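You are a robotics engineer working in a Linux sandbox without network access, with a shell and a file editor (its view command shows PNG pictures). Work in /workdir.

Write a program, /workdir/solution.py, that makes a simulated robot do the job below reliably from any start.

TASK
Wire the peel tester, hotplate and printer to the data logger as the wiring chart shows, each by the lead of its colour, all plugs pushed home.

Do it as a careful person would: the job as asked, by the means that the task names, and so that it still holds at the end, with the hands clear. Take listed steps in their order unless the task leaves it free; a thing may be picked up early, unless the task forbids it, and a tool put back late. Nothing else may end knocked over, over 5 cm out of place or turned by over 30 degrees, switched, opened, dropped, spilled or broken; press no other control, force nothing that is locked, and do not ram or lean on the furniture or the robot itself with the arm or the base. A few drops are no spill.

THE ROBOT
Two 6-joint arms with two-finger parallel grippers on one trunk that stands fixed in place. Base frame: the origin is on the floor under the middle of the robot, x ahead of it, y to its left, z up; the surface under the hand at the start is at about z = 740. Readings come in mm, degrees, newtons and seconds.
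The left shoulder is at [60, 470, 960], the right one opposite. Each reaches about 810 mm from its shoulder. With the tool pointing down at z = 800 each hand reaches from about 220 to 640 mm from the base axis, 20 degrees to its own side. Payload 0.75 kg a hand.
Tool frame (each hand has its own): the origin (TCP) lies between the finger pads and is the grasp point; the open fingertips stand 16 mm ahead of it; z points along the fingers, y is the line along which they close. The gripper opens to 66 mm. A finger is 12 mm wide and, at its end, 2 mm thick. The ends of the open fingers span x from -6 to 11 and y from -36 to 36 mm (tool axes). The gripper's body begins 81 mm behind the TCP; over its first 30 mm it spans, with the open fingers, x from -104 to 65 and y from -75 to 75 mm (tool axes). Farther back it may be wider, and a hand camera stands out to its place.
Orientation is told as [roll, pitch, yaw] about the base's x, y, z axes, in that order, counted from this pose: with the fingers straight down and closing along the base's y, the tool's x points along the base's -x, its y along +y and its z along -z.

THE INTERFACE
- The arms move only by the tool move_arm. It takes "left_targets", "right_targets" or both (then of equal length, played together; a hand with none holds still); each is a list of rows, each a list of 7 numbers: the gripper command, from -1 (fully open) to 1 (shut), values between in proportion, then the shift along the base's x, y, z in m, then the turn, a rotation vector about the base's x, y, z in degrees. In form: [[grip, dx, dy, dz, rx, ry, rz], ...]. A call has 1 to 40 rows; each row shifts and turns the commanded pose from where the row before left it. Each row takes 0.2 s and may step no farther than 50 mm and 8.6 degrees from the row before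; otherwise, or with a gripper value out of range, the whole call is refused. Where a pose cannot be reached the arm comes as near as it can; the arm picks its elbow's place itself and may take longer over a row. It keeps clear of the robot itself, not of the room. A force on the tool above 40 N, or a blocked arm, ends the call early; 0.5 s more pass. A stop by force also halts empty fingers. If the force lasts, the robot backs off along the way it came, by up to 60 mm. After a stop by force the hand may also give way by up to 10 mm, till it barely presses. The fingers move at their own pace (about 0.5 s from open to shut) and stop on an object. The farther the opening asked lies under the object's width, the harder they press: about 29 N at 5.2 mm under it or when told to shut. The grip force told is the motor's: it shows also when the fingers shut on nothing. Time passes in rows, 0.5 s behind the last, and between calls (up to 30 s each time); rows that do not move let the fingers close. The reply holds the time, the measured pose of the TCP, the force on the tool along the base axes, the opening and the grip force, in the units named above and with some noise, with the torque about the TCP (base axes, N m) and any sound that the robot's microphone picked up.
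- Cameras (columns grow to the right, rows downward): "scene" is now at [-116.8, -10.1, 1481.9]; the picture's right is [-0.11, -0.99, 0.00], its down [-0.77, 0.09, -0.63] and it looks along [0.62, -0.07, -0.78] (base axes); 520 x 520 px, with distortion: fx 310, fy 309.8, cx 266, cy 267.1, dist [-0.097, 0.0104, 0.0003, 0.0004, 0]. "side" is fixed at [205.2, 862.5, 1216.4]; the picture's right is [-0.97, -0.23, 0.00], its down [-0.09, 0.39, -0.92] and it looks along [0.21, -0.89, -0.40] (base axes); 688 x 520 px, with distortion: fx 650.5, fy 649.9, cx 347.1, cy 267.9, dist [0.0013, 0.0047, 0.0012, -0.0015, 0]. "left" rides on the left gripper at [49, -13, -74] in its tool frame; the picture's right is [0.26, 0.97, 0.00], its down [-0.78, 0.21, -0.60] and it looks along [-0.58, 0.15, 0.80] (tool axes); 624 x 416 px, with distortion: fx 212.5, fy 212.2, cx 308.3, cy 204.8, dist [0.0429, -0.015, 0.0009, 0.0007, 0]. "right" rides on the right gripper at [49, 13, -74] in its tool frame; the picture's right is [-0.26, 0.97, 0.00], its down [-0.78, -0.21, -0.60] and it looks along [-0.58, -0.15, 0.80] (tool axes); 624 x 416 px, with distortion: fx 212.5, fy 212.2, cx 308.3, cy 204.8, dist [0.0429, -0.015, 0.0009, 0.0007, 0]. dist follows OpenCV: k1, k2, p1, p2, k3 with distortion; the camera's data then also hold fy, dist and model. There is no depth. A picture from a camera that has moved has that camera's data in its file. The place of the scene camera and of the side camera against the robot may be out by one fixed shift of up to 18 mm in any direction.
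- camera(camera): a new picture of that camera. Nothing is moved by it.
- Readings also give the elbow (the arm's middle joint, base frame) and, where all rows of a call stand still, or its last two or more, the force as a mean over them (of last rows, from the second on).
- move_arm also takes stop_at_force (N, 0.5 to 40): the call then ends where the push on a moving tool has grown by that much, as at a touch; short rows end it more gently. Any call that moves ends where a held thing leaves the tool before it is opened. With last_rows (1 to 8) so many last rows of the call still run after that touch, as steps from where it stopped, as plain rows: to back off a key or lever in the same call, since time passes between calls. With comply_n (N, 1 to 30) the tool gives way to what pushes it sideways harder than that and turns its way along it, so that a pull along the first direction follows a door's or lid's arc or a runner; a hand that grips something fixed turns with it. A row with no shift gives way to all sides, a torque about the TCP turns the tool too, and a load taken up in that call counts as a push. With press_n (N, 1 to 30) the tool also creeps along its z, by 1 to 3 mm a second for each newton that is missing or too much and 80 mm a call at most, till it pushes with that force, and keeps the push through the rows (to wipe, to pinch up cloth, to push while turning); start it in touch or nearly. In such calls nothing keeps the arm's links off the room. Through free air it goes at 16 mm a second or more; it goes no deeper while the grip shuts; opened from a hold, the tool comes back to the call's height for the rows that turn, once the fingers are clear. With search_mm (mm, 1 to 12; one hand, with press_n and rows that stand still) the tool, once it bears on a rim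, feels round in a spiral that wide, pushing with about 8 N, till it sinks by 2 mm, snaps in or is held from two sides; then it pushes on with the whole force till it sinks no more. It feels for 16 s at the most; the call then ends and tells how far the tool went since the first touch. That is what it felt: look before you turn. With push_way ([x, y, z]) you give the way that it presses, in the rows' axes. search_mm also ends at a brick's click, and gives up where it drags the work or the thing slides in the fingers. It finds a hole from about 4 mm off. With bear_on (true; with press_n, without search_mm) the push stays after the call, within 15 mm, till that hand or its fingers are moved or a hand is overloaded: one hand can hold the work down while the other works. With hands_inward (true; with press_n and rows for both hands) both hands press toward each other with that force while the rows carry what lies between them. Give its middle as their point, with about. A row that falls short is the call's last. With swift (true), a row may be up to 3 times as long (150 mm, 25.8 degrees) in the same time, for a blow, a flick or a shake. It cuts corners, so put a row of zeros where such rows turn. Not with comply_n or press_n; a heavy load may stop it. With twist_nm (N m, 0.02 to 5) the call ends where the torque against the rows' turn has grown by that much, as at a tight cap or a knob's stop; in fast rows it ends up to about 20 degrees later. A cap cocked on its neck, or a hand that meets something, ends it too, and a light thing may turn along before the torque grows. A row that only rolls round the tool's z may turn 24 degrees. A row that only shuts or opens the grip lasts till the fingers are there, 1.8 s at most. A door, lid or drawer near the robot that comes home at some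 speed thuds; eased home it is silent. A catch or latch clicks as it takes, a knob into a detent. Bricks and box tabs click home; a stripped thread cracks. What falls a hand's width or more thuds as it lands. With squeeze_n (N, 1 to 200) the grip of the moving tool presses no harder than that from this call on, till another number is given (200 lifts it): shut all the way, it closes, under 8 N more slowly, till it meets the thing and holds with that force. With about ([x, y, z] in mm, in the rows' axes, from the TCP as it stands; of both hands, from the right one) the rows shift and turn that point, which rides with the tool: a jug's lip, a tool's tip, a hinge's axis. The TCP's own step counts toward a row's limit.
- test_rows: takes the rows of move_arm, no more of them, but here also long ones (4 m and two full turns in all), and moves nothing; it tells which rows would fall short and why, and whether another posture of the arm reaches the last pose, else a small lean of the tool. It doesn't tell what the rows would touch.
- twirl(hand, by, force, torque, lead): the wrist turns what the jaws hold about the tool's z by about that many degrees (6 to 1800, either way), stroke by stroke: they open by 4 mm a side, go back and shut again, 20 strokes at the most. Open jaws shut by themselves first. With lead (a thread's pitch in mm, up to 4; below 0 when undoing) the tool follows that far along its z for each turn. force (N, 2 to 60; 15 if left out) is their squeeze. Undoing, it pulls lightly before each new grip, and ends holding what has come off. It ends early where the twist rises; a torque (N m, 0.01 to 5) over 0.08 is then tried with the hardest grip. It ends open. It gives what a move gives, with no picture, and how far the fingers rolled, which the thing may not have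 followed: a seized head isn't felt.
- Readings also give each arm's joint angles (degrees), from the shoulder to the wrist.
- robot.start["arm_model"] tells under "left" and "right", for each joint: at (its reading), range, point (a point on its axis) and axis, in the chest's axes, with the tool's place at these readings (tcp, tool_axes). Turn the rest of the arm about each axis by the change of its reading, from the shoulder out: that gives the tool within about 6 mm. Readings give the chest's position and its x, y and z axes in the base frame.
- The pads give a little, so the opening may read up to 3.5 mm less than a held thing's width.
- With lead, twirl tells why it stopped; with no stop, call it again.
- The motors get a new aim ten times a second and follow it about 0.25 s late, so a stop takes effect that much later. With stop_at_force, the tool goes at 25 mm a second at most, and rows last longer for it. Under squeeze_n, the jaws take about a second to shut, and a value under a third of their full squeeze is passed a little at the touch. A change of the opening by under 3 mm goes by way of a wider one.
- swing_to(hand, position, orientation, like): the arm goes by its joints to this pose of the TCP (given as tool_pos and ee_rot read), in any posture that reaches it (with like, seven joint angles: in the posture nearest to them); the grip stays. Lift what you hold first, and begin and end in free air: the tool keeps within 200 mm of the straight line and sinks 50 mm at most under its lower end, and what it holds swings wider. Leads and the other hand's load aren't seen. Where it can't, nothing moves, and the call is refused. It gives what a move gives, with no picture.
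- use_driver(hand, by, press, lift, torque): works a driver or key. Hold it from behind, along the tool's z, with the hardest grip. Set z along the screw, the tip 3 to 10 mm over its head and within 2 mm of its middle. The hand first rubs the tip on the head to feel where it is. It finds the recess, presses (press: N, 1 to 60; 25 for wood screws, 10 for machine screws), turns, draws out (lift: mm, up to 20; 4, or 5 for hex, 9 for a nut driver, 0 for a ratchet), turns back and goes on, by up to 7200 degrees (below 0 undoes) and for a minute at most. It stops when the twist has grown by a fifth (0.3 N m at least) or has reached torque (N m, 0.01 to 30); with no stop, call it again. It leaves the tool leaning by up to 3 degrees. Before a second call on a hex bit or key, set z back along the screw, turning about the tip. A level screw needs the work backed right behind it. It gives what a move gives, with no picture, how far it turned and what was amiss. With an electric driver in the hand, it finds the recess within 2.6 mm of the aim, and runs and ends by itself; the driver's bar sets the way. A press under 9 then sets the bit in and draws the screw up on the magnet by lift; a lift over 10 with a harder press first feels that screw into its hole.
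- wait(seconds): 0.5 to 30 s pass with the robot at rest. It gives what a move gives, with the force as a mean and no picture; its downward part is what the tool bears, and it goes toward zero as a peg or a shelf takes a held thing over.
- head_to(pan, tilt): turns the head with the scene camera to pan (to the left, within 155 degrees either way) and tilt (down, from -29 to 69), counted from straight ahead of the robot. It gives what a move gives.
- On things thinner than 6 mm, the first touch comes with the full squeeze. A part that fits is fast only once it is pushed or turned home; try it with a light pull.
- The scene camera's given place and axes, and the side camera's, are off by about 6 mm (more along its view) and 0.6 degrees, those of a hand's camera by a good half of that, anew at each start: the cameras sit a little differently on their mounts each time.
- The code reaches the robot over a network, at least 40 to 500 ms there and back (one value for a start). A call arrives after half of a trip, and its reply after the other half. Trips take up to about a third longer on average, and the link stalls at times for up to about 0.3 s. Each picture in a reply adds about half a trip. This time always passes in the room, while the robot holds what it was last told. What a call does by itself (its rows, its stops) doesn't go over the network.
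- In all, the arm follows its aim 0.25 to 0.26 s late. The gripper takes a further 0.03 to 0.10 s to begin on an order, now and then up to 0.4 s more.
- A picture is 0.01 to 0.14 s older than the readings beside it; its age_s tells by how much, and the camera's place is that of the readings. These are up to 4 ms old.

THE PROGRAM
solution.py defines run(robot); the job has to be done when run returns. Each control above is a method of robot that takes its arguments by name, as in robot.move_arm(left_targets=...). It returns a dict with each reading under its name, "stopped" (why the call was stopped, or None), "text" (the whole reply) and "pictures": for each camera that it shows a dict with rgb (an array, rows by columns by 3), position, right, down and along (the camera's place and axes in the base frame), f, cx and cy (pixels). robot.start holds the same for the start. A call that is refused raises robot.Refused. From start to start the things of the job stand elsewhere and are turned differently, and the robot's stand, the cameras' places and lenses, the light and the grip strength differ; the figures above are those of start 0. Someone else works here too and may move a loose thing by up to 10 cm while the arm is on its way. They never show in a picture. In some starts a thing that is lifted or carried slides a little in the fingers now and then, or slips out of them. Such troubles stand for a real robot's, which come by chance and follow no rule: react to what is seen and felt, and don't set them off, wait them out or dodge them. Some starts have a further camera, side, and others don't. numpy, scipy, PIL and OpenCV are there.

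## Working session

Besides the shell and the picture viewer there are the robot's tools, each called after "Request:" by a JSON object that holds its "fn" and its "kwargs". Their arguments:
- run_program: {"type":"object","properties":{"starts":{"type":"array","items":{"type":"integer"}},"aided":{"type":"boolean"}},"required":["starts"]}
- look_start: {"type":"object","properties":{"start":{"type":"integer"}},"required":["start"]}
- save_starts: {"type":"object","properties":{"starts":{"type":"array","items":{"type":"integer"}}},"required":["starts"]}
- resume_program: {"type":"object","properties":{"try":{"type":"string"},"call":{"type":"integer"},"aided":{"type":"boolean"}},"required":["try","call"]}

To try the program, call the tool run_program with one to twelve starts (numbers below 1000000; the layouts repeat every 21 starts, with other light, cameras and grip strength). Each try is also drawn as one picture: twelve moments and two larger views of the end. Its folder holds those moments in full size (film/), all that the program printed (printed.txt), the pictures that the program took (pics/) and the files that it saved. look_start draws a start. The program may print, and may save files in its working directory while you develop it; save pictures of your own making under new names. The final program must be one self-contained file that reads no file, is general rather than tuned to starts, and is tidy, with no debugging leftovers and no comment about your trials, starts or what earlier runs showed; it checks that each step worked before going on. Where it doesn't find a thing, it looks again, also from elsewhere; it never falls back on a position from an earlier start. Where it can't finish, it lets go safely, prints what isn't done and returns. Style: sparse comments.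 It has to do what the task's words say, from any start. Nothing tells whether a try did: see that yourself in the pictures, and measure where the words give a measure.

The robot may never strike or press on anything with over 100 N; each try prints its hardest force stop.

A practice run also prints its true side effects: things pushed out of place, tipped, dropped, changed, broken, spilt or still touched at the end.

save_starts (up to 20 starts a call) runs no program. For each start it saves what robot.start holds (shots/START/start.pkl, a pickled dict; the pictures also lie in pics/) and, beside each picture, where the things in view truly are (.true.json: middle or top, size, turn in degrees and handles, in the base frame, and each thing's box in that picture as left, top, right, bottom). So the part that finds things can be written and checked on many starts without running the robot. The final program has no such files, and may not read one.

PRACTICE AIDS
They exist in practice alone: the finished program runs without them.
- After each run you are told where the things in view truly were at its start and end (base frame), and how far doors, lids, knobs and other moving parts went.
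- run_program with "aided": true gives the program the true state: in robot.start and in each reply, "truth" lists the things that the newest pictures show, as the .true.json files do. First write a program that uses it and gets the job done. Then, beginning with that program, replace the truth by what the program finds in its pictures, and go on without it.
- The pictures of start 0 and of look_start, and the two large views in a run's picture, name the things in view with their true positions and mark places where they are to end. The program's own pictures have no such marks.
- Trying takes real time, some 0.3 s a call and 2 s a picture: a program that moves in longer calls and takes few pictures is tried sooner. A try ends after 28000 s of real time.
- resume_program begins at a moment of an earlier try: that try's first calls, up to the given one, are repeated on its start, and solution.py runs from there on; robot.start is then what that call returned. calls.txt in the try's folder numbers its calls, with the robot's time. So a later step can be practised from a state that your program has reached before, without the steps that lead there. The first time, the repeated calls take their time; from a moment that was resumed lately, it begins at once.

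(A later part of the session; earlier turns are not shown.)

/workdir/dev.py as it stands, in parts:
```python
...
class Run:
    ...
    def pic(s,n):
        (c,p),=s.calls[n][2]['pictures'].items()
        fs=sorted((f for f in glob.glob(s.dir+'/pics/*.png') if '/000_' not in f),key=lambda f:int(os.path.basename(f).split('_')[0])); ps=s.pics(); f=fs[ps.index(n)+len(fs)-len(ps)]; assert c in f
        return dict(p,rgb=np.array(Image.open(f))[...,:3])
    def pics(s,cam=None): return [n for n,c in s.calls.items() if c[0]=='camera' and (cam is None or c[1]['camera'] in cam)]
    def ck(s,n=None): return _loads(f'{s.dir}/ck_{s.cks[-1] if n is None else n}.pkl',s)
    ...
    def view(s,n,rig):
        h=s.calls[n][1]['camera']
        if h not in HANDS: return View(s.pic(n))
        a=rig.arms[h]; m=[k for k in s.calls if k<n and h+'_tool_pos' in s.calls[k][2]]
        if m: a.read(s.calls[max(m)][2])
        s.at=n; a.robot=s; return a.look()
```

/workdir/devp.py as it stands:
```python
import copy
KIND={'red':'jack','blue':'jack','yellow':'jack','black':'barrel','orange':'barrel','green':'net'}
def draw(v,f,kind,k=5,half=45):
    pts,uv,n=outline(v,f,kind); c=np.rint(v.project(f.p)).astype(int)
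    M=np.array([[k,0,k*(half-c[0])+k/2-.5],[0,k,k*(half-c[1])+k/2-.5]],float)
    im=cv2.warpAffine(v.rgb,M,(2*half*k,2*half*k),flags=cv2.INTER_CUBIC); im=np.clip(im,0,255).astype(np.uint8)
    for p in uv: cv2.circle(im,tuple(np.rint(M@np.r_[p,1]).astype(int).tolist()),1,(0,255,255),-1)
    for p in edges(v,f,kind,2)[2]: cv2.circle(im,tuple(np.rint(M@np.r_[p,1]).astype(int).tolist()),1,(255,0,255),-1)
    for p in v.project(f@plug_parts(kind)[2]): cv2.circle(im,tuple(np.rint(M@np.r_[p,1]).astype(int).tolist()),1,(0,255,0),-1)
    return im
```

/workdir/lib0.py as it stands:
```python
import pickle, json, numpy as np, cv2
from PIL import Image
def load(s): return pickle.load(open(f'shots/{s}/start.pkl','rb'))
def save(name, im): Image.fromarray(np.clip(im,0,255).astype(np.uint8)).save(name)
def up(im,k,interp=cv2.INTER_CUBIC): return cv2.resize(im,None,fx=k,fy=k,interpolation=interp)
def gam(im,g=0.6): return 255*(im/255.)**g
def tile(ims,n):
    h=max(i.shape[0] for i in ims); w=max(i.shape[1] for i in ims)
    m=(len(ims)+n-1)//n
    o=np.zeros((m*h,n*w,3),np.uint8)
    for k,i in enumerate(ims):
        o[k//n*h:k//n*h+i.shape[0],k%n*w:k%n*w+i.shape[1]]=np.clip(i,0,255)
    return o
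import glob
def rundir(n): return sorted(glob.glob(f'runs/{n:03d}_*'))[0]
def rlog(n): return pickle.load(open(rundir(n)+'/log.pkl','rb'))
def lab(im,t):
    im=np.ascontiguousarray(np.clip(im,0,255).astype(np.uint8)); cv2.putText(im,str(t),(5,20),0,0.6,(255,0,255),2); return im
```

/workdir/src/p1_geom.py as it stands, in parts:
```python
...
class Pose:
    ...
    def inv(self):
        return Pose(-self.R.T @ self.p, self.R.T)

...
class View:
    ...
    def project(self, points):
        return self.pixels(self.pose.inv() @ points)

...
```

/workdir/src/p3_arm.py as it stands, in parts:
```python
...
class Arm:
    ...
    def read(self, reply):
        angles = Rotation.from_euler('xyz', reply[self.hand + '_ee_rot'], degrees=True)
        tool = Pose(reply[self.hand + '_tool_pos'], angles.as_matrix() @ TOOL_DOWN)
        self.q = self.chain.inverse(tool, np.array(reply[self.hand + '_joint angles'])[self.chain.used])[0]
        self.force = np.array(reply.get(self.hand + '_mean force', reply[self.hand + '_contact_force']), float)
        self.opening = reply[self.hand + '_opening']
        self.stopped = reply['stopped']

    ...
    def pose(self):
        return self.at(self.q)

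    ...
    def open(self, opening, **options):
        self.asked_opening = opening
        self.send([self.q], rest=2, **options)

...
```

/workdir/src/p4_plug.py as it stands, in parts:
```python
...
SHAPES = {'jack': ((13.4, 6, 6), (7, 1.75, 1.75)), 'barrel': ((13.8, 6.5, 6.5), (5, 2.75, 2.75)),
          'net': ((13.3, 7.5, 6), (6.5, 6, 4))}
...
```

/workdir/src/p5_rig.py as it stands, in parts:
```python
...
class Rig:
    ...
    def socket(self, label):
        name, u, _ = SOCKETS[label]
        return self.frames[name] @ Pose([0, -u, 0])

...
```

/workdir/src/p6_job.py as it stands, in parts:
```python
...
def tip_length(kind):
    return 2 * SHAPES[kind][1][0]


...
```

```bash
cd /workdir && ./lg 013_start1 "checkpoint\|plugs" | head -150
```

```text
[40] DATA LOGGER [537.33 -3.72 775.2 ] -0.47
[40] PEEL TESTER [539.39 286.05 774.86] -0.52
[40] HOTPLATE [ 535.62 -234.28 775.44] -0.69
[40] PRINTER [ 533.98 -379.08 775.59] -0.47
[43] way left LOAD [448.1 396.86 746.13] [ 0. -15. 0.]
[45] above [448.38 396.23 745.04] [-0.32 -0.62 -0. ] [0.65 0.13 0.85 1.82 0.9 0.29] 1.00
[49] down [-0.83 0.84 -0.61] 7 7 [-1.3 1.5 0.8]
[51] hold 10.90 [-1.61 0.04 12.86] [ 0.02 0.04 0.31 0.65 -0.04 -0.71] [0.52 0.1 0.52 1.14 0.82 0.31] 0.93
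[57] slip? [ 0.4 -0.85] [-0.73 0.1 0.46 0.13 -1.9 0.03] 0.83
[57] socket 7 [-0.4 0.1 0.13 0.03 0.13 -0.08]
[72] push True [-2.59 0.76 -0.44] -0.1/0 2.2/-0 4.6/0 6.4/0 7.3/1 7.9/3 8.4/5 10.4/7 12.9/7! 13.0/7 [13.04 -0.13 -0.1 ] [-7.2 0.7 8.4]
[73] after [-0.37 0.18 -2.72] 0.91
[79] way left None [487.87 399.03 746.31] [-16. -2.98 0.42]
[81] above [488.5 398. 744.91] [-3.12 0.19 0.01] [0.59 0.13 1.08 2.11 1.32 0.46] 1.00
[85] down [ 1.27 -0.47 0.26] 7 7 [-2.6 1.5 2.1]
[87] hold 11.80 [ 0.54 0.32 15.32] [ 0.1 0.32 0.13 0.21 0.07 -0.59] [0.44 0.11 0.63 1.23 0.9 0.3 ] 0.90
[88] put down [425.62 397.21 746. ] -0.47
[96] way left CH 2 [389.47 431.39 746.1 ] [ 0. -15. 0.]
[99] above [388.96 430.71 745.71] [ 4.12 0.03 -0. ] [0.6 0.09 0.79 1.79 0.57 0.32] 0.99
[103] down [-0.23 -0.12 -0.71] 7 7 [-1.8 0.7 2.1]
[105] hold 11.30 [-0.67 0.12 12.62] [ 0.17 0.12 0.42 -0.38 -0.18 0.47] [0.5 0.1 0.51 1.14 0.76 0.31] 0.88
[111] slip? [0.7 0.31] [-0.61 0.19 0.88 0.15 0.24 -0.03] 0.76
[111] socket 7 [-0.19 0.29 -0.21 0.05 0.17 -0.02]
[121] push False [-2.33 0.23 0.4 ] -0.7/0 -0.5/1 -0.3/3 0.1/5 1.9/8 [ 2.65 -0.14 -0.48] [ 2.7 -4.5 4.4]
[122] after [-0.77 1.39 -1.41] 0.78
[126] slip? [1.33 0.47] [-0.63 0.15 1.13 0.13 -0.8 -0.06] 0.77
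[126] socket 7 [-0.19 0.21 -0.37 0.03 0.16 -0.01]
[146] push True [-2.66 0.55 0.65] -0.7/0 1.0/1 1.4/1 2.5/3 3.5/5 4.3/6 5.8/8 6.1/9 6.7/11 7.3/13 7.5/15 8.8/17 9.9/19 12.5/20! 12.9/20 [12.73 -0.29 -1.05] [-1.6 0.5 0.2]
[147] after [-0.6 0.86 -0.6 ] 0.91
[163] way left MOTOR [462.23 302.56 744.66] [ 0. -15. 0.]
[165] above [461.53 302.72 744.96] [-2.51 0. 0. ] [0.66 0.2 0.88 2.16 1.05 0.44] 0.55
[169] down [ 0.22 0.83 -0.49] 7 9 [-2.7 2.5 1.9]
[171] hold 12.30 [-1.59 0.08 12.9 ] [ 0.05 0.08 0.14 0.42 0.1 -0.57] [0.56 0.27 0.55 1.42 0.89 0.46] 0.20
[177] slip? [0.42 1.73] [ 1.04 0.14 -0.29 0.23 1.32 0. ] 0.37
[177] socket 2 [-0.04 0.53 0.31 0.01 -0. -0. ]
[181] TROUBLE the left arm was stopped: stopped in row 4 (left hand): the arm was blocked; the commanded pose is now the measured one
[182] put down [422.36 -2.66 746.5 ] -0.50
[201] way left None [496.61 281.68 744.75] [-16. -2.98 0.42]
[203] above [499.3 280.35 742.74] [ 2.14 -1.27 0.02] [0.6 0.31 1.18 3.53 1.02 0.84] 0.46
[203] TROUBLE the black plug is no longer there
[217] way left None [496.73 281.58 745. ] [-16. -2.98 0.42]
[219] above [495.58 278.98 743.87] [ 1.4 -1.54 0.02] [0.59 0.21 1.22 2.41 0.81 0.61] 0.27
[219] TROUBLE the black plug is no longer there
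[233] way left None [496.34 281.43 745.08] [-16. -2.98 0.42]
[235] above [499.34 280.05 742.91] [ 4.41 -0.62 0.02] [0.6 0.35 1.17 3.52 0.96 0.81] 0.48
[235] TROUBLE the black plug is no longer there
[272] way left MOTOR [365.53 86.8 748.96] [ 0. -7. 0.]
[275] above [362.1 93.51 746.21] [11.03 -1.5 0.15] [1.48 0.44 1.04 3.26 0.88 1.82] 0.13
[275] TROUBLE the black plug is no longer there
[289] way left None [496.59 281.53 744.92] [-16. -2.98 0.42]
[291] above [495.66 279.5 743.98] [-9.54 -0.8 -0.07] [0.59 0.18 1.18 2.86 1. 0.66] 0.24
[291] TROUBLE the black plug is no longer there
[305] way left None [496.52 281.35 744.99] [-16. -2.98 0.42]
[307] above [495.46 279.48 744.44] [-0.01 -0.76 -0. ] [0.6 0.2 1.26 2.52 0.95 0.67] 0.28
[307] TROUBLE the black plug is no longer there
[311] way right HEATER [ 459.23 -357.33 746.3 ] [ 0. -15. 0.]
[313] above [ 459.21 -357.58 745.98] [ 3.03 0.19 -0. ] [0.66 0.15 0.81 1.44 0.87 0.29] 0.99
[317] down [-0.93 -1.55 -1.16] 7 7 [-3.6 -1.1 5.3]
[319] hold 12.10 [-1.69 -0.83 14.55] [-0.36 -0.83 -0.79 -0.59 0.48 1.08] [0.52 0.12 0.51 1.11 0.79 0.33] 0.97
[325] slip? [-0.31 -0.21] [ 0.4 0.1 -0.52 -0.11 -0.57 -0.01] 0.82
[325] socket 3 [-0.87 0.22 0.07 -0.07 0.03 0.03]
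[343] push True [-2.23 0.01 0.28] 0.1/0 1.5/0 2.8/1 3.6/2 4.4/4 4.5/6 4.7/8 5.1/11 5.8/13 7.0/14 7.2/16 9.5/18! 11.0/18 [10.9 0.68 -0.38] [ 1.1 1.6 -3. ]
[344] after [ 0.38 -0.8 -1.71] 0.95
[350] way right None [ 497.96 -366.09 746.29] [7.98 9.98 0.7 ]
[350] TROUBLE the right arm has no way there
[354] way right None [ 498.06 -366.15 746.57] [7.98 9.98 0.7 ]
[354] TROUBLE the right arm has no way there
[358] way right None [ 497.9 -366.27 746.8 ] [7.98 9.98 0.7 ]
[358] TROUBLE the right arm has no way there
[362] way right None [ 498.19 -366.31 746.51] [7.98 9.98 0.7 ]
[362] TROUBLE the right arm has no way there
[366] way right None [ 497.62 -366.43 746.81] [7.98 9.98 0.7 ]
[366] TROUBLE the right arm has no way there
[370] way right None [ 497.79 -366.43 746.72] [7.98 9.98 0.7 ]
[370] TROUBLE the right arm has no way there
[374] way right DATA [ 346.81 -283.78 748.19] [ 0. -15. 0.]
[376] above [ 349.04 -282.83 746.93] [ 1.36 -0.51 0.01] [0.61 0.15 0.79 1.8 0.7 0.35] 0.98
[380] down [-1.24 1.45 -0.2 ] 7 7 [-4.3 -3.8 4.3]
[382] hold 15.00 [ 1.28 -0.81 12.86] [-0.31 -0.81 -0.86 0.97 0.67 0.3 ] [0.52 0.12 0.5 1.22 0.8 0.33] 0.78
[388] slip? [ 0.94 -1.35] [-1.52 0.12 1.24 -0.29 -2.77 0.14] 0.94
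[388] socket 3 [-0.22 -0.04 -0.03 -0.05 0. 0.01]
[405] push True [-2.54 -0.62 0.19] -0.9/0 1.1/1 2.9/1 3.9/2 5.6/4 6.4/4 7.3/6 7.7/8 8.8/10 8.9/11 11.2/14! 12.9/14 [12.89 0.5 -0.28] [-2.4 -0.1 5.2]
[406] after [-1.19 0.97 -2.12] 0.92
[412] way right NET [ 415.95 -284.56 748.14] [ 0. -15. 0.]
[414] above [ 416.49 -282.69 747.09] [ 2.09 -0.11 0. ] [0.59 0.13 0.77 1.92 0.73 0.35] 0.99
[418] down [-0.13 -0.7 -0.29] 7 7 [-4.2 -2.5 4. ]
[420] hold 15.00 [-0.74 -0.99 12.31] [-0.41 -0.99 0.29 -0.73 -0.54 -0.05] [0.49 0.11 0.5 1.15 0.78 0.34] 0.91
[426] slip? [ 1.24 -0. ] [-0.58 0.23 0.95 -0.23 -1.95 0.3 ] 0.93
[426] socket 11 [-0.14 -0.26 0.32 -0.11 -0.11 -0.13]
[445] push True [-2.63 0.21 0.12] -0.4/0 1.2/0 2.0/1 3.0/3 4.1/4 5.7/6 6.2/7 6.5/9 7.5/11 7.7/12 8.0/15 9.9/17 12.1/17! 12.4/18 [12.27 0.92 -1.05] [2.8 5.9 4.4]
[446] after [-0.79 1.12 -3.8 ] 0.89
[452] way left CH 3 [342.55 349.22 746.92] [ 0. -15. 0.]
[454] above [342.64 348.42 745.83] [-0.31 -0.51 -0. ] [0.66 0.13 0.89 1.76 0.87 0.29] 1.00
[457] down [-0.6 0.95 -0.83] 7 7 [-1.8 0. 1. ]
[459] hold 11.30 [-1.88 0.07 12.67] [ 0.12 0.07 0.76 0.26 0.07 -0.67] [0.51 0.1 0.52 1.13 0.81 0.31] 1.00
[465] slip? [ 0.78 -0.52] [-1.03 0.16 1. 0.06 -1.2 0.16] 0.94
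[465] socket 4 [-0.01 0.33 -0.57 0.05 0.04 0. ]
[484] push True [-3.27 -0. 0.1 ] -0.7/0 0.5/-0 0.7/1 0.8/4 2.9/6 3.9/6 5.8/8 7.2/8 7.5/10 8.2/12 8.6/14 9.5/16 12.3/17! 12.7/17 [12.89 -0.44 -0.21] [-1.7 1.1 4.7]
[485] after [-0.79 0.82 -3.45] 0.99
[491] way left None [368.37 306.34 747.42] [ 0. -15. 0.]
[493] above [369.02 305.11 745.94] [ 4.45 -0.03 0. ] [0.61 0.12 0.81 2.05 0.57 0.42] 1.00
[497] down [-0.89 0.48 -0.3 ] 7 7 [-2.8 1.4 2. ]
[499] hold 10.90 [-1.34 0.17 12.13] [ 0.02 0.17 0.63 0.46 -0.27 -0.53] [0.5 0.1 0.51 1.19 0.77 0.3 ] 0.99
[500] put down [397.02 -2.82 746. ] -0.58
[508] way right PROBE [388.77 35.38 747.33] [ 5.97 -14.99 -0.79]
[511] above [388.94 33.87 745.56] [-4.49 3.11 0.12] [0.84 0.13 0.89 1.77 1.32 0.43] 1.00
[515] down [-1.25 1.76 0. ] 5 7 [-3.7 -5.9 1.9]
[517] hold 10.80 [-0.21 -0.44 12.73] [-0.05 -0.44 0.69 -0.22 0.16 0.26] [0.78 0.15 0.79 1.18 1.21 0.33] 0.95
[523] slip? [0.05 0.43] [ 0.39 0.03 -0.19 0.07 0.23 0.09] 0.87
[523] socket 2 [-0.98 0.32 0.26 -0.03 0.02 0.02]
[543] push True [-2.69 -0.11 0.03] 0.0/0 1.8/-0 3.1/1 3.8/2 4.2/4 4.8/6 6.3/8 7.2/9 8.1/10 8.6/12 8.9/14 9.5/16 10.5/18 12.0/19! 13.3/20 [13.31 0.63 -0.46] [-3.2 0.3 1.3]
[544] after [ 0.03 0.28 -1.37] 0.93
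[550] way right None [ 324.08 -274.53 745.38] [ 0. -15. 0.]
[552] above [ 323.99 -274.94 745.8 ] [-0.4 -0.16 -0. ] [0.61 0.12 0.78 1.94 0.88 0.3 ] 0.84
[556] down [ 1.13 2.88 -0.58] 7 0.50 [-1.7 -2.7 9.8]
[558] hold 11.10 [ 1.89 -0.51 12.18] [ 0.03 -0.51 0.03 -0.15 0.06 0.14] [0.53 0.15 0.61 1.44 0.87 0.55] 0.37
[559] put down [336.68 -42.15 746. ] -0.57
[567] way left CH 1 [304.94 -23.76 745.07] [ 0. -7. 0.]
[570] above [304.03 -24.89 745.75] [-1.16 3.72 0.04] [0.67 0.12 0.95 1.81 0.62 0.39] 0.99
[573] down [-0.47 0.54 -0.16] 7 7 [ 0.3 -0.6 3. ]
[575] hold 11.10 [ 0.07 0.51 12.01] [-0.2 0.51 0.74 1.41 -0.42 0.8 ] [0.61 0.1 0.81 1.14 0.9 0.28] 0.96
[581] slip? [ 0.21 -0.32] [-0.33 -0.02 0.36 0.26 -0.9 0.13] 0.95
[581] socket 6 [-0.29 0.33 -0.25 0.03 0.12 -0.03]
[600] push True [-2.65 -0.68 -0.42] -0.2/0 0.5/0 0.6/2 3.2/4 3.5/4 4.2/6 6.6/8 8.4/8 8.4/9 9.5/11 9.6/13 11.7/15 13.5/16! 13.5/16 [13.26 0.3 -0.59] [-3. 1.7 2.3]
[601] after [-0.44 0.73 -1.94] 0.97
[607] way right None [ 300.54 -207.49 746.75] [-15.69 0. 179.32]
[609] above [ 302.11 -207.4 746.06] [ 7.25 0.02 -0. ] [0.36 0.18 1.3 2.32 1.24 0.52] 0.99
[612] down [ 1.08 0.39 -0.03] 7 3.50 [-0.2 0.6 1.7]
[614] hold 11.20 [ 0.25 -0.81 14.43] [ 0.05 0.81 0.08 0.91 0.08 -0.13] [0.24 0.1 0.7 1.22 0.9 0.32] 0.95
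[615] put down [337.02 -2.13 746. ] -0.57
[623] way left TRAVEL [334.87 -13.04 747.71] [ 0. -15. 0.]
[626] above [334.55 -11.85 749.24] [ 0.58 -4.89 0.02] [0.69 0.1 0.95 1.91 1.06 0.38] 1.00
[630] down [-1.1 1.88 -1.5 ] 7 7 [-1.8 3.7 1.3]
[632] hold 11.10 [ 0.72 0.53 14. ] [-0.05 0.53 -0.56 1.09 -0.64 0.63] [0.69 0.11 0.75 1.2 1.15 0.32] 0.80
[638] slip? [ 0.22 -1.19] [-0.64 -0.05 0.26 0.26 -2.67 0.24] 0.83
[638] socket 3 [-0.6 0.65 0.2 -0.02 0.04 0.01]
[649] push False [-2.62 0.1 -0.27] -0.5/0 0.7/0 1.5/2 1.5/3 1.7/6 2.7/8 [ 3.1 0.44 -1.34] [-0.7 1. -1.9]
[650] after [-0.66 0.06 -2.58] 0.98
[654] slip? [-0.13 -1.29] [-0.54 -0.03 -0. 0.35 -2.31 0.22] 0.89
[654] socket 2 [-0.54 0.48 0.27 0.03 0.02 -0.01]
[664] push False [-2.65 -0.03 -0.54] -0.6/0 0.3/0 0.6/2 0.5/4 0.7/7 [ 0.41 -1.88 -1.65] [ 0.4 -1. 0.9]
[665] after [-0.68 0.06 -2.63] 0.98
[668] slip? [ 0.23 -1.06] [-0.5 -0.03 0.15 0.38 -2.71 0.23] 0.86
[668] socket 2 [-0.41 0.46 0.23 0.04 0.02 -0.01]
[686] push True [-3.01 -0.74 -1.12] -0.5/0 1.5/-0 3.3/0 4.6/1 6.8/2 8.2/3 8.7/4 9.0/6 9.3/8 9.7/10 11.8/12 12.8/13! 13.9/14 [13.94 0.53 -0.25] [-10.3 4.6 6.9]
[687] after [-0.7 0.2 -3.37] 1.00
[691] wall 1371.61 in calls 1147.60
```

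```bash
cd /workdir && ./lg 013_start2 "checkpoint\|plugs\|down \[\|socket\|after\|above\|hold" | awk '{k=$2$3$4$5$6$7; if(k!=p && k!=pp) print; pp=p; p=k}' | cut -c1-200 | head -90
```

```text
[36] DATA LOGGER [531.59 -48.03 775.22] 0.34
[36] PEEL TESTER [528.49 242.69 775.6 ] 0.35
[36] HOTPLATE [ 532.62 -278.33 775.16] 0.22
[36] PRINTER [ 533.23 -423.15 775.06] 0.19
[39] way left LOAD [435.18 346.81 747.32] [ 0. -15. 0.]
[53] slip? [ 0.42 -0.39] [-0.55 0.06 0.51 0.18 -0.84 0.01] 0.88
[69] push True [-3.2 -0.15 0.08] 0.0/0 1.8/-1 2.7/0 5.2/2 7.0/2 7.2/2 7.8/5 8.0/6 8.8/9 11.0/10! 12.7/11 [12.77 -0.51 0.24] [-7.5 1.5 8. ]
[76] way left None [472.92 332.84 747.32] [ 15.59 -12.46 -178.19]
[93] way left None [404.86 374.24 746.25] [ 0. 10. 0.]
[110] way left CH 2 [322.86 365.94 745.58] [ 0. -15. 0.]
[123] slip? [0.13 0.12] [-0.15 -0.02 0.24 -0.3 0.35 -0.12] 0.97
[141] push True [-2.38 -0.16 0.2 ] -0.7/0 1.3/1 2.8/1 4.9/2 5.6/3 6.8/5 7.3/6 7.9/8 8.0/10 8.7/12 11.1/14 12.7/14! 12.9/15 [13.32 -1.06 -0.36] [-2.5 1.7 7. ]
[170] way left MOTOR [445.63 209.11 745.5 ] [ 0. -7. 0.]
[172] TROUBLE the black plug is no longer there
[184] way left MOTOR [446.17 209.34 745.04] [ 0. -7. 0.]
[200] way left MOTOR [445.98 209.05 745.37] [ 0. -7. 0.]
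[214] slip? [-1.04 -1.01] [ 0.03 0.17 -0.91 -0.27 -0.96 0.41] 0.46
[233] push True [-2. 1.16 -0.07] 0.8/0 2.1/-0 3.1/1 3.9/2 4.3/4 5.2/6 5.6/8 7.1/10 7.2/11 7.1/13 7.4/16 8.7/18 10.7/19! 11.8/20 [11.92 0.01 -1.68] [-0.8 3.9 5.4]
[301] way left None [480.88 223.78 746.04] [-16. -2.98 0.42]
[320] way right HEATER [ 420.69 -271.3 745.75] [ 0. -15. 0.]
[333] slip? [-0.01 0.33] [ 0.53 -0.08 -0.44 0.02 -0.18 -0.11] 0.92
[347] push True [-2.86 0.11 0.12] -0.6/0 0.9/0 2.5/1 3.3/2 4.7/4 5.2/5 6.8/7 9.4/8! 9.8/8 [10.08 0.02 -0.1 ] [-6.3 -1.3 12.4]
[354] way right OUT 2 [ 459.17 -287.23 745.06] [ 0. -7. 0.]
[354] TROUBLE the right arm has no way there
[358] way right OUT 2 [ 459.12 -287.19 745.07] [ 0. -7. 0.]
[362] way right OUT 2 [ 459.3 -286.88 745.06] [ 0. -7. 0.]
[366] way right OUT 2 [ 458.97 -287.04 745.13] [ 0. -7. 0.]
[370] way right OUT 2 [ 459.14 -287.28 745.18] [ 0. -7. 0.]
[374] way right OUT 2 [ 458.92 -287.16 745.35] [ 0. -7. 0.]
[378] way right DATA [ 423.41 -384.15 749.12] [ 0. -15. 0.]
[391] slip? [1.06 1.15] [ 0.24 0.02 0.51 -0.13 -0.02 0.06] 0.78
[406] push True [-2.3 -0.52 0.66] -0.9/0 -0.6/1 1.6/3 4.0/4 5.3/4 5.9/5 7.0/7 8.6/8 10.7/9! 11.0/9 [11. 0.71 0.03] [-7.6 -0.2 11.5]
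[468] way left CH 3 [311.49 286.52 745.89] [ 0. -15. 0.]
[481] slip? [ 0.34 -1.34] [-0.99 0.03 0.61 -0.51 -1.98 0.15] 0.97
[502] push True [-2.41 -0.29 0.08] 0.4/0 1.5/-0 2.1/1 3.2/3 4.4/4 4.9/6 7.6/8 8.0/7 8.8/10 9.3/11 9.3/13 9.7/16 10.4/18 12.8/20 14.8/20! 14.9/20 [14.62 -0.75 -1.18] [ 1.5 -2.8 2.6]
[509] way left None [336.97 312.22 746.18] [ 0. -15. 0.]
[526] way right PROBE [280.4 109.86 747.65] [ 5.99 -6.99 -0.37]
[541] slip? [0.03 0.15] [ 0.03 0.1 0.09 -0.26 0.39 0.11] 0.99
[557] push True [-1.99 -0.02 -0.13] 0.3/0 2.8/0 3.8/0 6.2/2 7.4/2 8.6/3 9.5/4 9.9/6 12.0/8 13.7/8! 13.9/9 [13.88 -0.08 -0.72] [-3.8 -1.4 8.8]
[564] way right CH 1 [ 390.77 -477.62 746.45] [ 0. -15. 0.]
[577] slip? [-0.74 -0.73] [ 0.38 0.01 -0.92 -0.11 -1.11 0.06] 0.88
[587] push False [-2.99 -0.24 -0.2 ] -0.4/0 -0.4/-0 -0.5/2 -0.3/5 -0.3/7 [ -0.71 -3.95 -10.8 ] [ 2.3 4.7 -2. ]
[591] slip? [-0.81 -0.61] [ 0.18 0.03 -0.66 -0.21 -0.2 0.14] 0.89
[601] push False [-2.21 -0.13 -0.18] 0.3/0 1.1/-0 1.2/2 1.3/4 1.4/6 [ 1.36 0.8 -1.98] [-0.2 0.6 2.8]
[605] slip? [ 0.06 -0.5 ] [ 0.04 0.05 -0.25 -0.4 -1.9 0.1 ] 0.88
[615] push False [-2.52 0.52 -0.29] -0.5/0 -0.3/1 -0.2/3 -0.1/5 -0.3/8 [ -0.72 -3.56 -10.69] [ 5.6 5.2 -1.8]
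[619] slip? [-0.04 -0.5 ] [ 0.05 0.07 -0.28 -0.55 -1.73 0.21] 0.89
[629] push False [-2.86 -0.18 -0.37] -0.3/0 0.4/-0 0.6/2 0.5/4 0.7/7 [-0.04 -0.21 -5.75] [-2. -0.1 -0.2]
[633] slip? [ 1.57 -0.14] [ 0.02 0.09 0.3 -0.25 -4.88 -0.04] 0.90
[650] push False [-2.32 0.01 0.17] -0.2/0 1.3/0 1.8/1 3.1/3 3.0/5 3.4/7 3.6/9 3.8/12 3.9/14 4.0/16 4.9/19 5.0/20 [ 5.3 1.44 -0.44] [ 7.5 8.6 -1.5]
[655] slip? [ 0.19 -0.16] [-0.31 0.03 0.37 -0.11 -0.46 0.24] 0.91
[665] push False [-2.18 -0.43 -0.64] -0.3/0 -0.0/1 0.0/3 0.1/5 0.2/8 [ -1.84 -6.03 -12.6 ] [-2. -2.1 -0.7]
[670] slip? [ 0.24 -0.32] [-0.25 -0.01 0.19 -0.2 -1.48 0.17] 0.90
[680] push False [-3.27 -0.15 0.1 ] -0.3/0 -0.3/-1 -0.2/2 -0.2/4 -0.3/7 [ -1.72 -3.24 -10.33] [-1.2 0.5 -0.4]
[682] TROUBLE the blue plug did not go into CH 1
[691] way right None [ 349.12 -365.05 746.98] [-15.69 0. 179.32]
[708] way left CH 1 [368.92 24.56 748.05] [ 0. -15. 0.]
[722] slip? [ 1.66 -0.98] [-1.53 0.24 1.55 0.05 -3.12 0.19] 0.65
[731] push False [-2.76 -1.03 0.93] -1.8/0 -1.8/2 -1.6/4 -1.9/6 [ -3.02 6.22 -13.2 ] [ 5. -6.6 -1.8]
[735] slip? [-0.19 0.2 ] [ 0.34 0.05 -0.39 0.03 0.03 -0.04] 0.73
[745] push False [-2.56 -0.18 -0.37] -1.3/0 -1.0/1 -0.9/3 -0.2/6 -0.1/8 [ 2.04 0.24 -0.28] [-1. 0. 2.4]
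[749] slip? [0.11 0.13] [ 0.2 0.11 -0.21 0.11 -0.54 0.06] 0.67
[758] push False [-1.46 -0.27 0.2 ] -1.5/0 -1.4/3 -1.2/5 -1.4/7 [ -2.9 5.56 -11.39] [ 3.8 -5.6 -0.5]
[762] slip? [0.18 0.08] [ 0.15 0.11 -0.16 0.22 -0.86 0. ] 0.72
[772] push False [-2.71 0.67 -0.31] -0.2/0 0.1/-0 -0.0/2 0.1/5 0.4/7 [-1.15 -0.19 -4.07] [-1.4 0.9 0. ]
[776] slip? [ 1.13 -0.57] [-0.39 0.09 0.38 0.12 -4.14 0.12] 0.64
[785] push False [-2.03 -0.92 0.32] -1.5/0 -1.5/2 -1.4/4 -1.3/7 [-2.82 2.93 -8.45] [ 4.2 -4.7 -0.7]
[789] slip? [ 1.07 -0.44] [-0.31 0.1 0.33 0.2 -3.79 0.06] 0.71
[799] push False [-2.99 -1.26 0.12] -1.2/0 -1.0/1 -1.0/3 -1.2/5 -0.3/8 [-1.3 1.78 -5.06] [ 3.4 -3.9 -0.9]
[803] slip? [ 1. -0.55] [-0.49 0.04 0.52 0.12 -3.3 -0.01] 0.71
[813] push False [-3.07 -0.19 0.46] -1.3/0 -1.4/1 -1.3/3 -1.4/6 -1.4/8 [ -2.07 6.8 -11.59] [ 4.5 -5.9 -2.3]
[815] TROUBLE the blue plug did not go into CH 1
[824] way right CH 1 [ 420.83 -209.74 746.64] [ 0. -15. 0.]
[838] slip? [-0.44 0.24] [ 0.99 0.09 -1.05 -0.1 -0.41 0.13] 0.92
[848] push False [-2.79 0.6 -0.98] -0.8/0 -0.4/0 -0.4/3 -0.3/5 0.1/8 [-1.04 -1.49 -7.36] [ 0.8 1.8 -0.7]
[852] slip? [-0.34 0.15] [ 0.89 0.07 -0.96 -0.21 -0.74 0.1 ] 0.95
[862] push False [-3.53 0.58 -0.15] -1.0/0 -0.0/0 0.1/2 0.3/4 0.4/6 [ 0.03 1.48 -2.55] [2.8 3.6 1.5]
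[866] slip? [0.45 0.31] [ 0.87 0.07 -0.68 -0.29 -2.31 0.06] 0.98
[876] push False [-2.29 0.02 -0.58] -0.2/0 0.4/0 0.3/2 0.5/5 0.4/7 [-1.19 -2.99 -7.25] [-1.9 -1.5 -0.9]
[880] slip? [1.2 0.45] [ 0.76 0.12 -0.3 -0.08 -3.64 0.06] 0.90
[890] push False [-2.3 -0.63 0.18] -0.4/0 0.7/1 1.0/2 1.0/4 1.1/7 [ 0.36 0.38 -3.14] [-2.5 -2.2 1.5]
[894] slip? [1.56 0.46] [ 0.72 0.1 -0.18 -0.07 -4.52 -0.06] 0.91
[912] push False [-2.57 0.41 -0.36] 0.2/0 1.3/-0 2.4/1 2.8/3 3.0/5 4.3/7 4.2/8 4.2/11 4.7/13 4.6/15 6.4/18 6.4/19 6.6/21 [ 5.32 1.32 -0.28] [ 8.5 10.4 -2.2]
[917] slip? [ 0. -0.09] [-0.08 0.01 0.04 -0.09 -0.3 0.22] 0.96
[935] push False [-2.03 0.2 -0.09] -0.0/0 0.5/0 2.8/3 3.1/3 3.0/5 3.2/7 6.4/10 6.2/9 6.4/12 6.7/14 7.5/16 7.8/18 9.5/20 [ 7.55 -0.35 -1.55] [-5. -3.1 -3.9]
[940] slip? [-0.58 -0.52] [-0.26 -0.02 -0.1 -0.26 0.37 0.2 ] 0.96
[950] push False [-2.03 -0.17 -0.29] -0.3/0 -0.4/1 -0.3/3 -0.6/6 -0.5/9 [ -1.32 -3.52 -11.23] [8. 9.2 0. ]
[952] TROUBLE the blue plug did not go into CH 1
[961] way left CH 1 [359.73 -10.84 747.01] [ 5.97 -14.99 -0.79]
[976] slip? [ 0.67 -0.1 ] [-0.41 0.09 0.52 0.25 -1.08 -0.02] 0.75
```

```bash
cd /workdir && cat > t5.py <<'E'
exec(open('dev.py').read()); exec(open('devp.py').read())
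r=Run('013_start1'); print([(n,r.calls[n][1]['camera'][0]) for n in r.pics() if 148<n<205])
ims=[lab(r.pic(n)['rgb'][:416],n) for n in (151,153,163,165,177,203) if n in r.pics()]
save('v/a.png',tile(ims,2))
E
python3 t5.py
```

```text
[(151, 's'), (153, 'l'), (155, 'l'), (158, 'r'), (160, 'r'), (163, 'l'), (165, 'l'), (171, 'l'), (174, 'l'), (177, 'l'), (187, 's'), (189, 'l'), (192, 'r'), (195, 'l'), (198, 'r'), (201, 'l'), (203, 'l')]
```

```bash
cd /workdir && cat > t6.py <<'E'
exec(open('dev.py').read())
import sys
def trace(run,ck,hand,label,last):
    r=Run(run); job=r.ck(ck); a=job.arms[hand]; s=job.socket(label); kind=a.held.kind
    tip=Pose([SHAPES[kind][0][0]+tip_length(kind),0,0]); print(run,ck,a.q)
    for n in range(ck+1,last+1):
        c=r.calls[n]
        if c[0]!='move_arm': continue
        q0=a.q; a.read(c[2]); rows=np.array(c[1][hand+'_targets']).sum(0)
        print(n,'cmd',rows[1:4]*1000,rows[4:],'tip',(s.inv()@a.pose@a.held.frame@tip).p,'F',a.force,'dq',a.q-q0)
trace('013_start2',577,'right','CH 1',587); trace('013_start2',722,'left','CH 1',731)
E
python3 t6.py | sed 's/  */ /g'
```

```text
013_start2 577 [48.36 59.06 51.94 11.89 37. 45.69]
578 cmd [ 4.3 -0.8 -0.37] [0. 0. 0.] tip [-8.87 0.78 -0.3 ] F [-4.2 -5.7 1.1] dq [-0.46 0.84 -1.52 0.23 0.67 -0.4 ]
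579 cmd [ 1.9 -0.24 0.11] [0. 0. 0.] tip [-7.48 0.33 0.09] F [-5.1 -6.3 1.9] dq [-0.16 0.13 -0.35 0.16 0.26 -0.31]
580 cmd [ 3.01 0.08 -0.16] [0. 0. 0.] tip [-4.67 0.39 -0.23] F [-6.4 -6.5 0.6] dq [-0.18 0.64 -1.26 -0.13 0.72 0.04]
581 cmd [2.19 0.04 0.06] [0. 0. 0.] tip [-2.97 0.18 -0.34] F [-4.7 -4.9 0.8] dq [-0.14 0.3 -0.59 0.04 0.31 -0.11]
582 cmd [2.5 0.14 0.1 ] [0. 0. 0.] tip [-0.36 1.76 0.2 ] F [-7.8 -7. 1.6] dq [-0.11 0.87 -1.89 -0.08 1.08 0.16]
583 cmd [ 2.47 -0.58 -0.23] [-0. 0.01 0.01] tip [-0.42 2.23 -0.92] F [-7.2 -6. 1.9] dq [-0.04 0.37 -0.6 0.21 0.47 -0.22]
584 cmd [ 3.29 -2.54 1.84] [ 0.1 -0.3 -0.25] tip [-0.44 2. -0.74] F [-7.7 -6.6 1.5] dq [-0.04 -0.01 -0.06 0.06 0.19 -0.23]
585 cmd [ 3.28 -2.41 1.73] [ 0.1 -0.29 -0.24] tip [-0.28 1.85 -2.18] F [1.4 3.8 0.7] dq [ 0.08 0.01 0.34 -0.33 -0.56 0.2 ]
586 cmd [ 3.22 -2.2 2.35] [ 0.09 -0.27 -0.22] tip [-0.32 1.72 -2.28] F [-2.5 1.4 0.3] dq [-0.07 -0.01 0.05 0.3 0.04 -0.55]
587 cmd [-12.09 4.64 -4.17] [-0.29 0.84 0.7 ] tip [ -0.69 -3.55 -10.93] F [ 2.3 4.7 -2. ] dq [-0.23 0.03 1.45 0.1 -0.97 0.15]
013_start2 722 [ 50.44 54.69 56.28 -18.54 57.47 54.07]
723 cmd [ 6.15 0.67 -1.74] [0. 0. 0.] tip [-10.53 -0.13 1.02] F [-4.8 5.2 1.7] dq [-0.47 0.97 -1.57 0.1 0.4 -0.56]
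724 cmd [ 3.22 0.28 -0.58] [0. 0. 0.] tip [-7.39 0.13 0.2 ] F [-4.7 5. 1.5] dq [-0.27 0.64 -1.15 0.18 0.54 -0.49]
725 cmd [ 2.58 0.1 -0. ] [0. 0. 0.] tip [-4.87 0.21 0.13] F [-5.3 5.8 0.6] dq [-0.23 0.33 -0.64 0.18 0.15 -0.39]
726 cmd [2.06 0.04 0.05] [0. 0. 0.] tip [-3.07 -0.78 1.12] F [-5.3 5.4 0.5] dq [-0.09 0.36 -0.92 0.15 0.48 -0.41]
727 cmd [ 2.5 0.54 -0.46] [0. 0. 0.] tip [-2.1 -1.32 -0.8 ] F [-6.7 6.9 1.9] dq [-0.1 0.55 -0.76 0.24 0.3 -0.28]
728 cmd [2.63 1.59 1.32] [-0.03 -0.19 0.07] tip [-2.06 -2.15 -0.95] F [-7.8 6.4 1.2] dq [-0. 0.28 -0.59 0.21 0.44 -0.38]
729 cmd [2.72 2.49 1.89] [-0.04 -0.3 0.12] tip [-1.89 -2.31 -1.21] F [-2.6 -2.5 1.7] dq [ 0. -0.04 0.15 -0.04 -0.25 0.06]
730 cmd [2.71 2.51 1.96] [-0.04 -0.29 0.11] tip [-2.19 -1.73 -4.14] F [ 1.5 -5.4 -0.4] dq [ 0. -0.02 0.68 -0.17 -0.75 -0.21]
731 cmd [-9.71 -3.29 -3.43] [ 0.11 0.78 -0.29] tip [ -3.33 6.46 -13. ] F [ 5. -6.6 -1.8] dq [-0.33 0.04 1.59 -0.42 -0.63 0.6 ]
```

View /workdir/v/a.png

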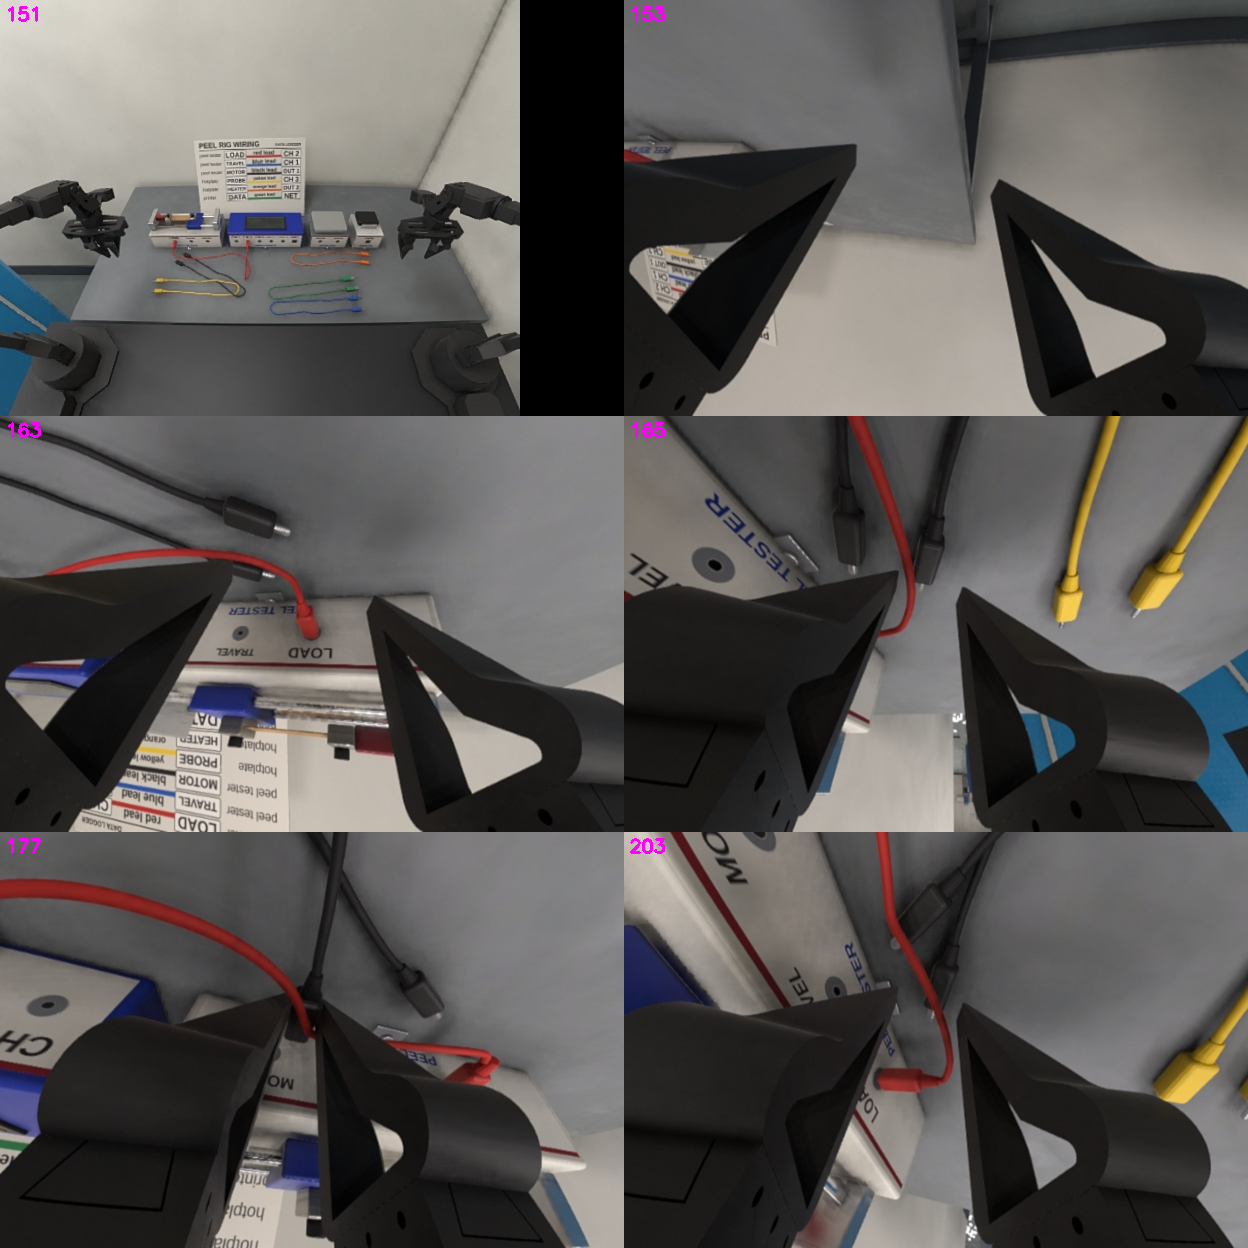

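```bash
cd /workdir && cat > t5.py <<'E'
exec(open('dev.py').read()); exec(open('devp.py').read())
ims=[]
for rn,cks in (('013_start1',(57,111,325,388,465,523,581,638)),('013_start2',(53,214,333,481,541,577,722,838))):
  r=Run(rn)
  for n in cks:
    job=r.ck(n); hand=r.calls[n][1]['camera']; a=job.arms[hand]; kind=a.held.kind
    m=max(k for k in r.pics(hand) if k<n-3)
    col=[]
    for k in (m,n):
        v=r.view(k,job); v.pose=a.mount
        L=SHAPES[kind][0][0]+tip_length(kind); rad=SHAPES[kind][1][2]
        c=np.rint(v.project(a.held.frame@[L-5,0,0])).astype(int); K=6; h=(12,17)
        M=np.array([[K,0,K*(h[0]-c[0])+K/2-.5],[0,K,K*(h[1]-c[1])+K/2-.5]],float)
        im=cv2.warpAffine(v.rgb,M,(2*h[0]*K,2*h[1]*K),flags=cv2.INTER_CUBIC); im=np.clip(im*200/np.percentile(im.max(2),85),0,255).astype(np.uint8)
        for p in v.project(a.held.frame@np.array([[L-rad+rad*np.cos(t)*.6,rad*np.sin(t),rad*np.cos(t)*.8] for t in np.linspace(-1.57,1.57,5)])): cv2.circle(im,tuple(np.rint(M@np.r_[p,1]).astype(int).tolist()),1,(0,255,0),-1)
        col.append(lab(im,k))
    ims.append(np.vstack(col))
save('v/a.png',tile(ims,8))
E
python3 t5.py
```

```text
(no output)
```

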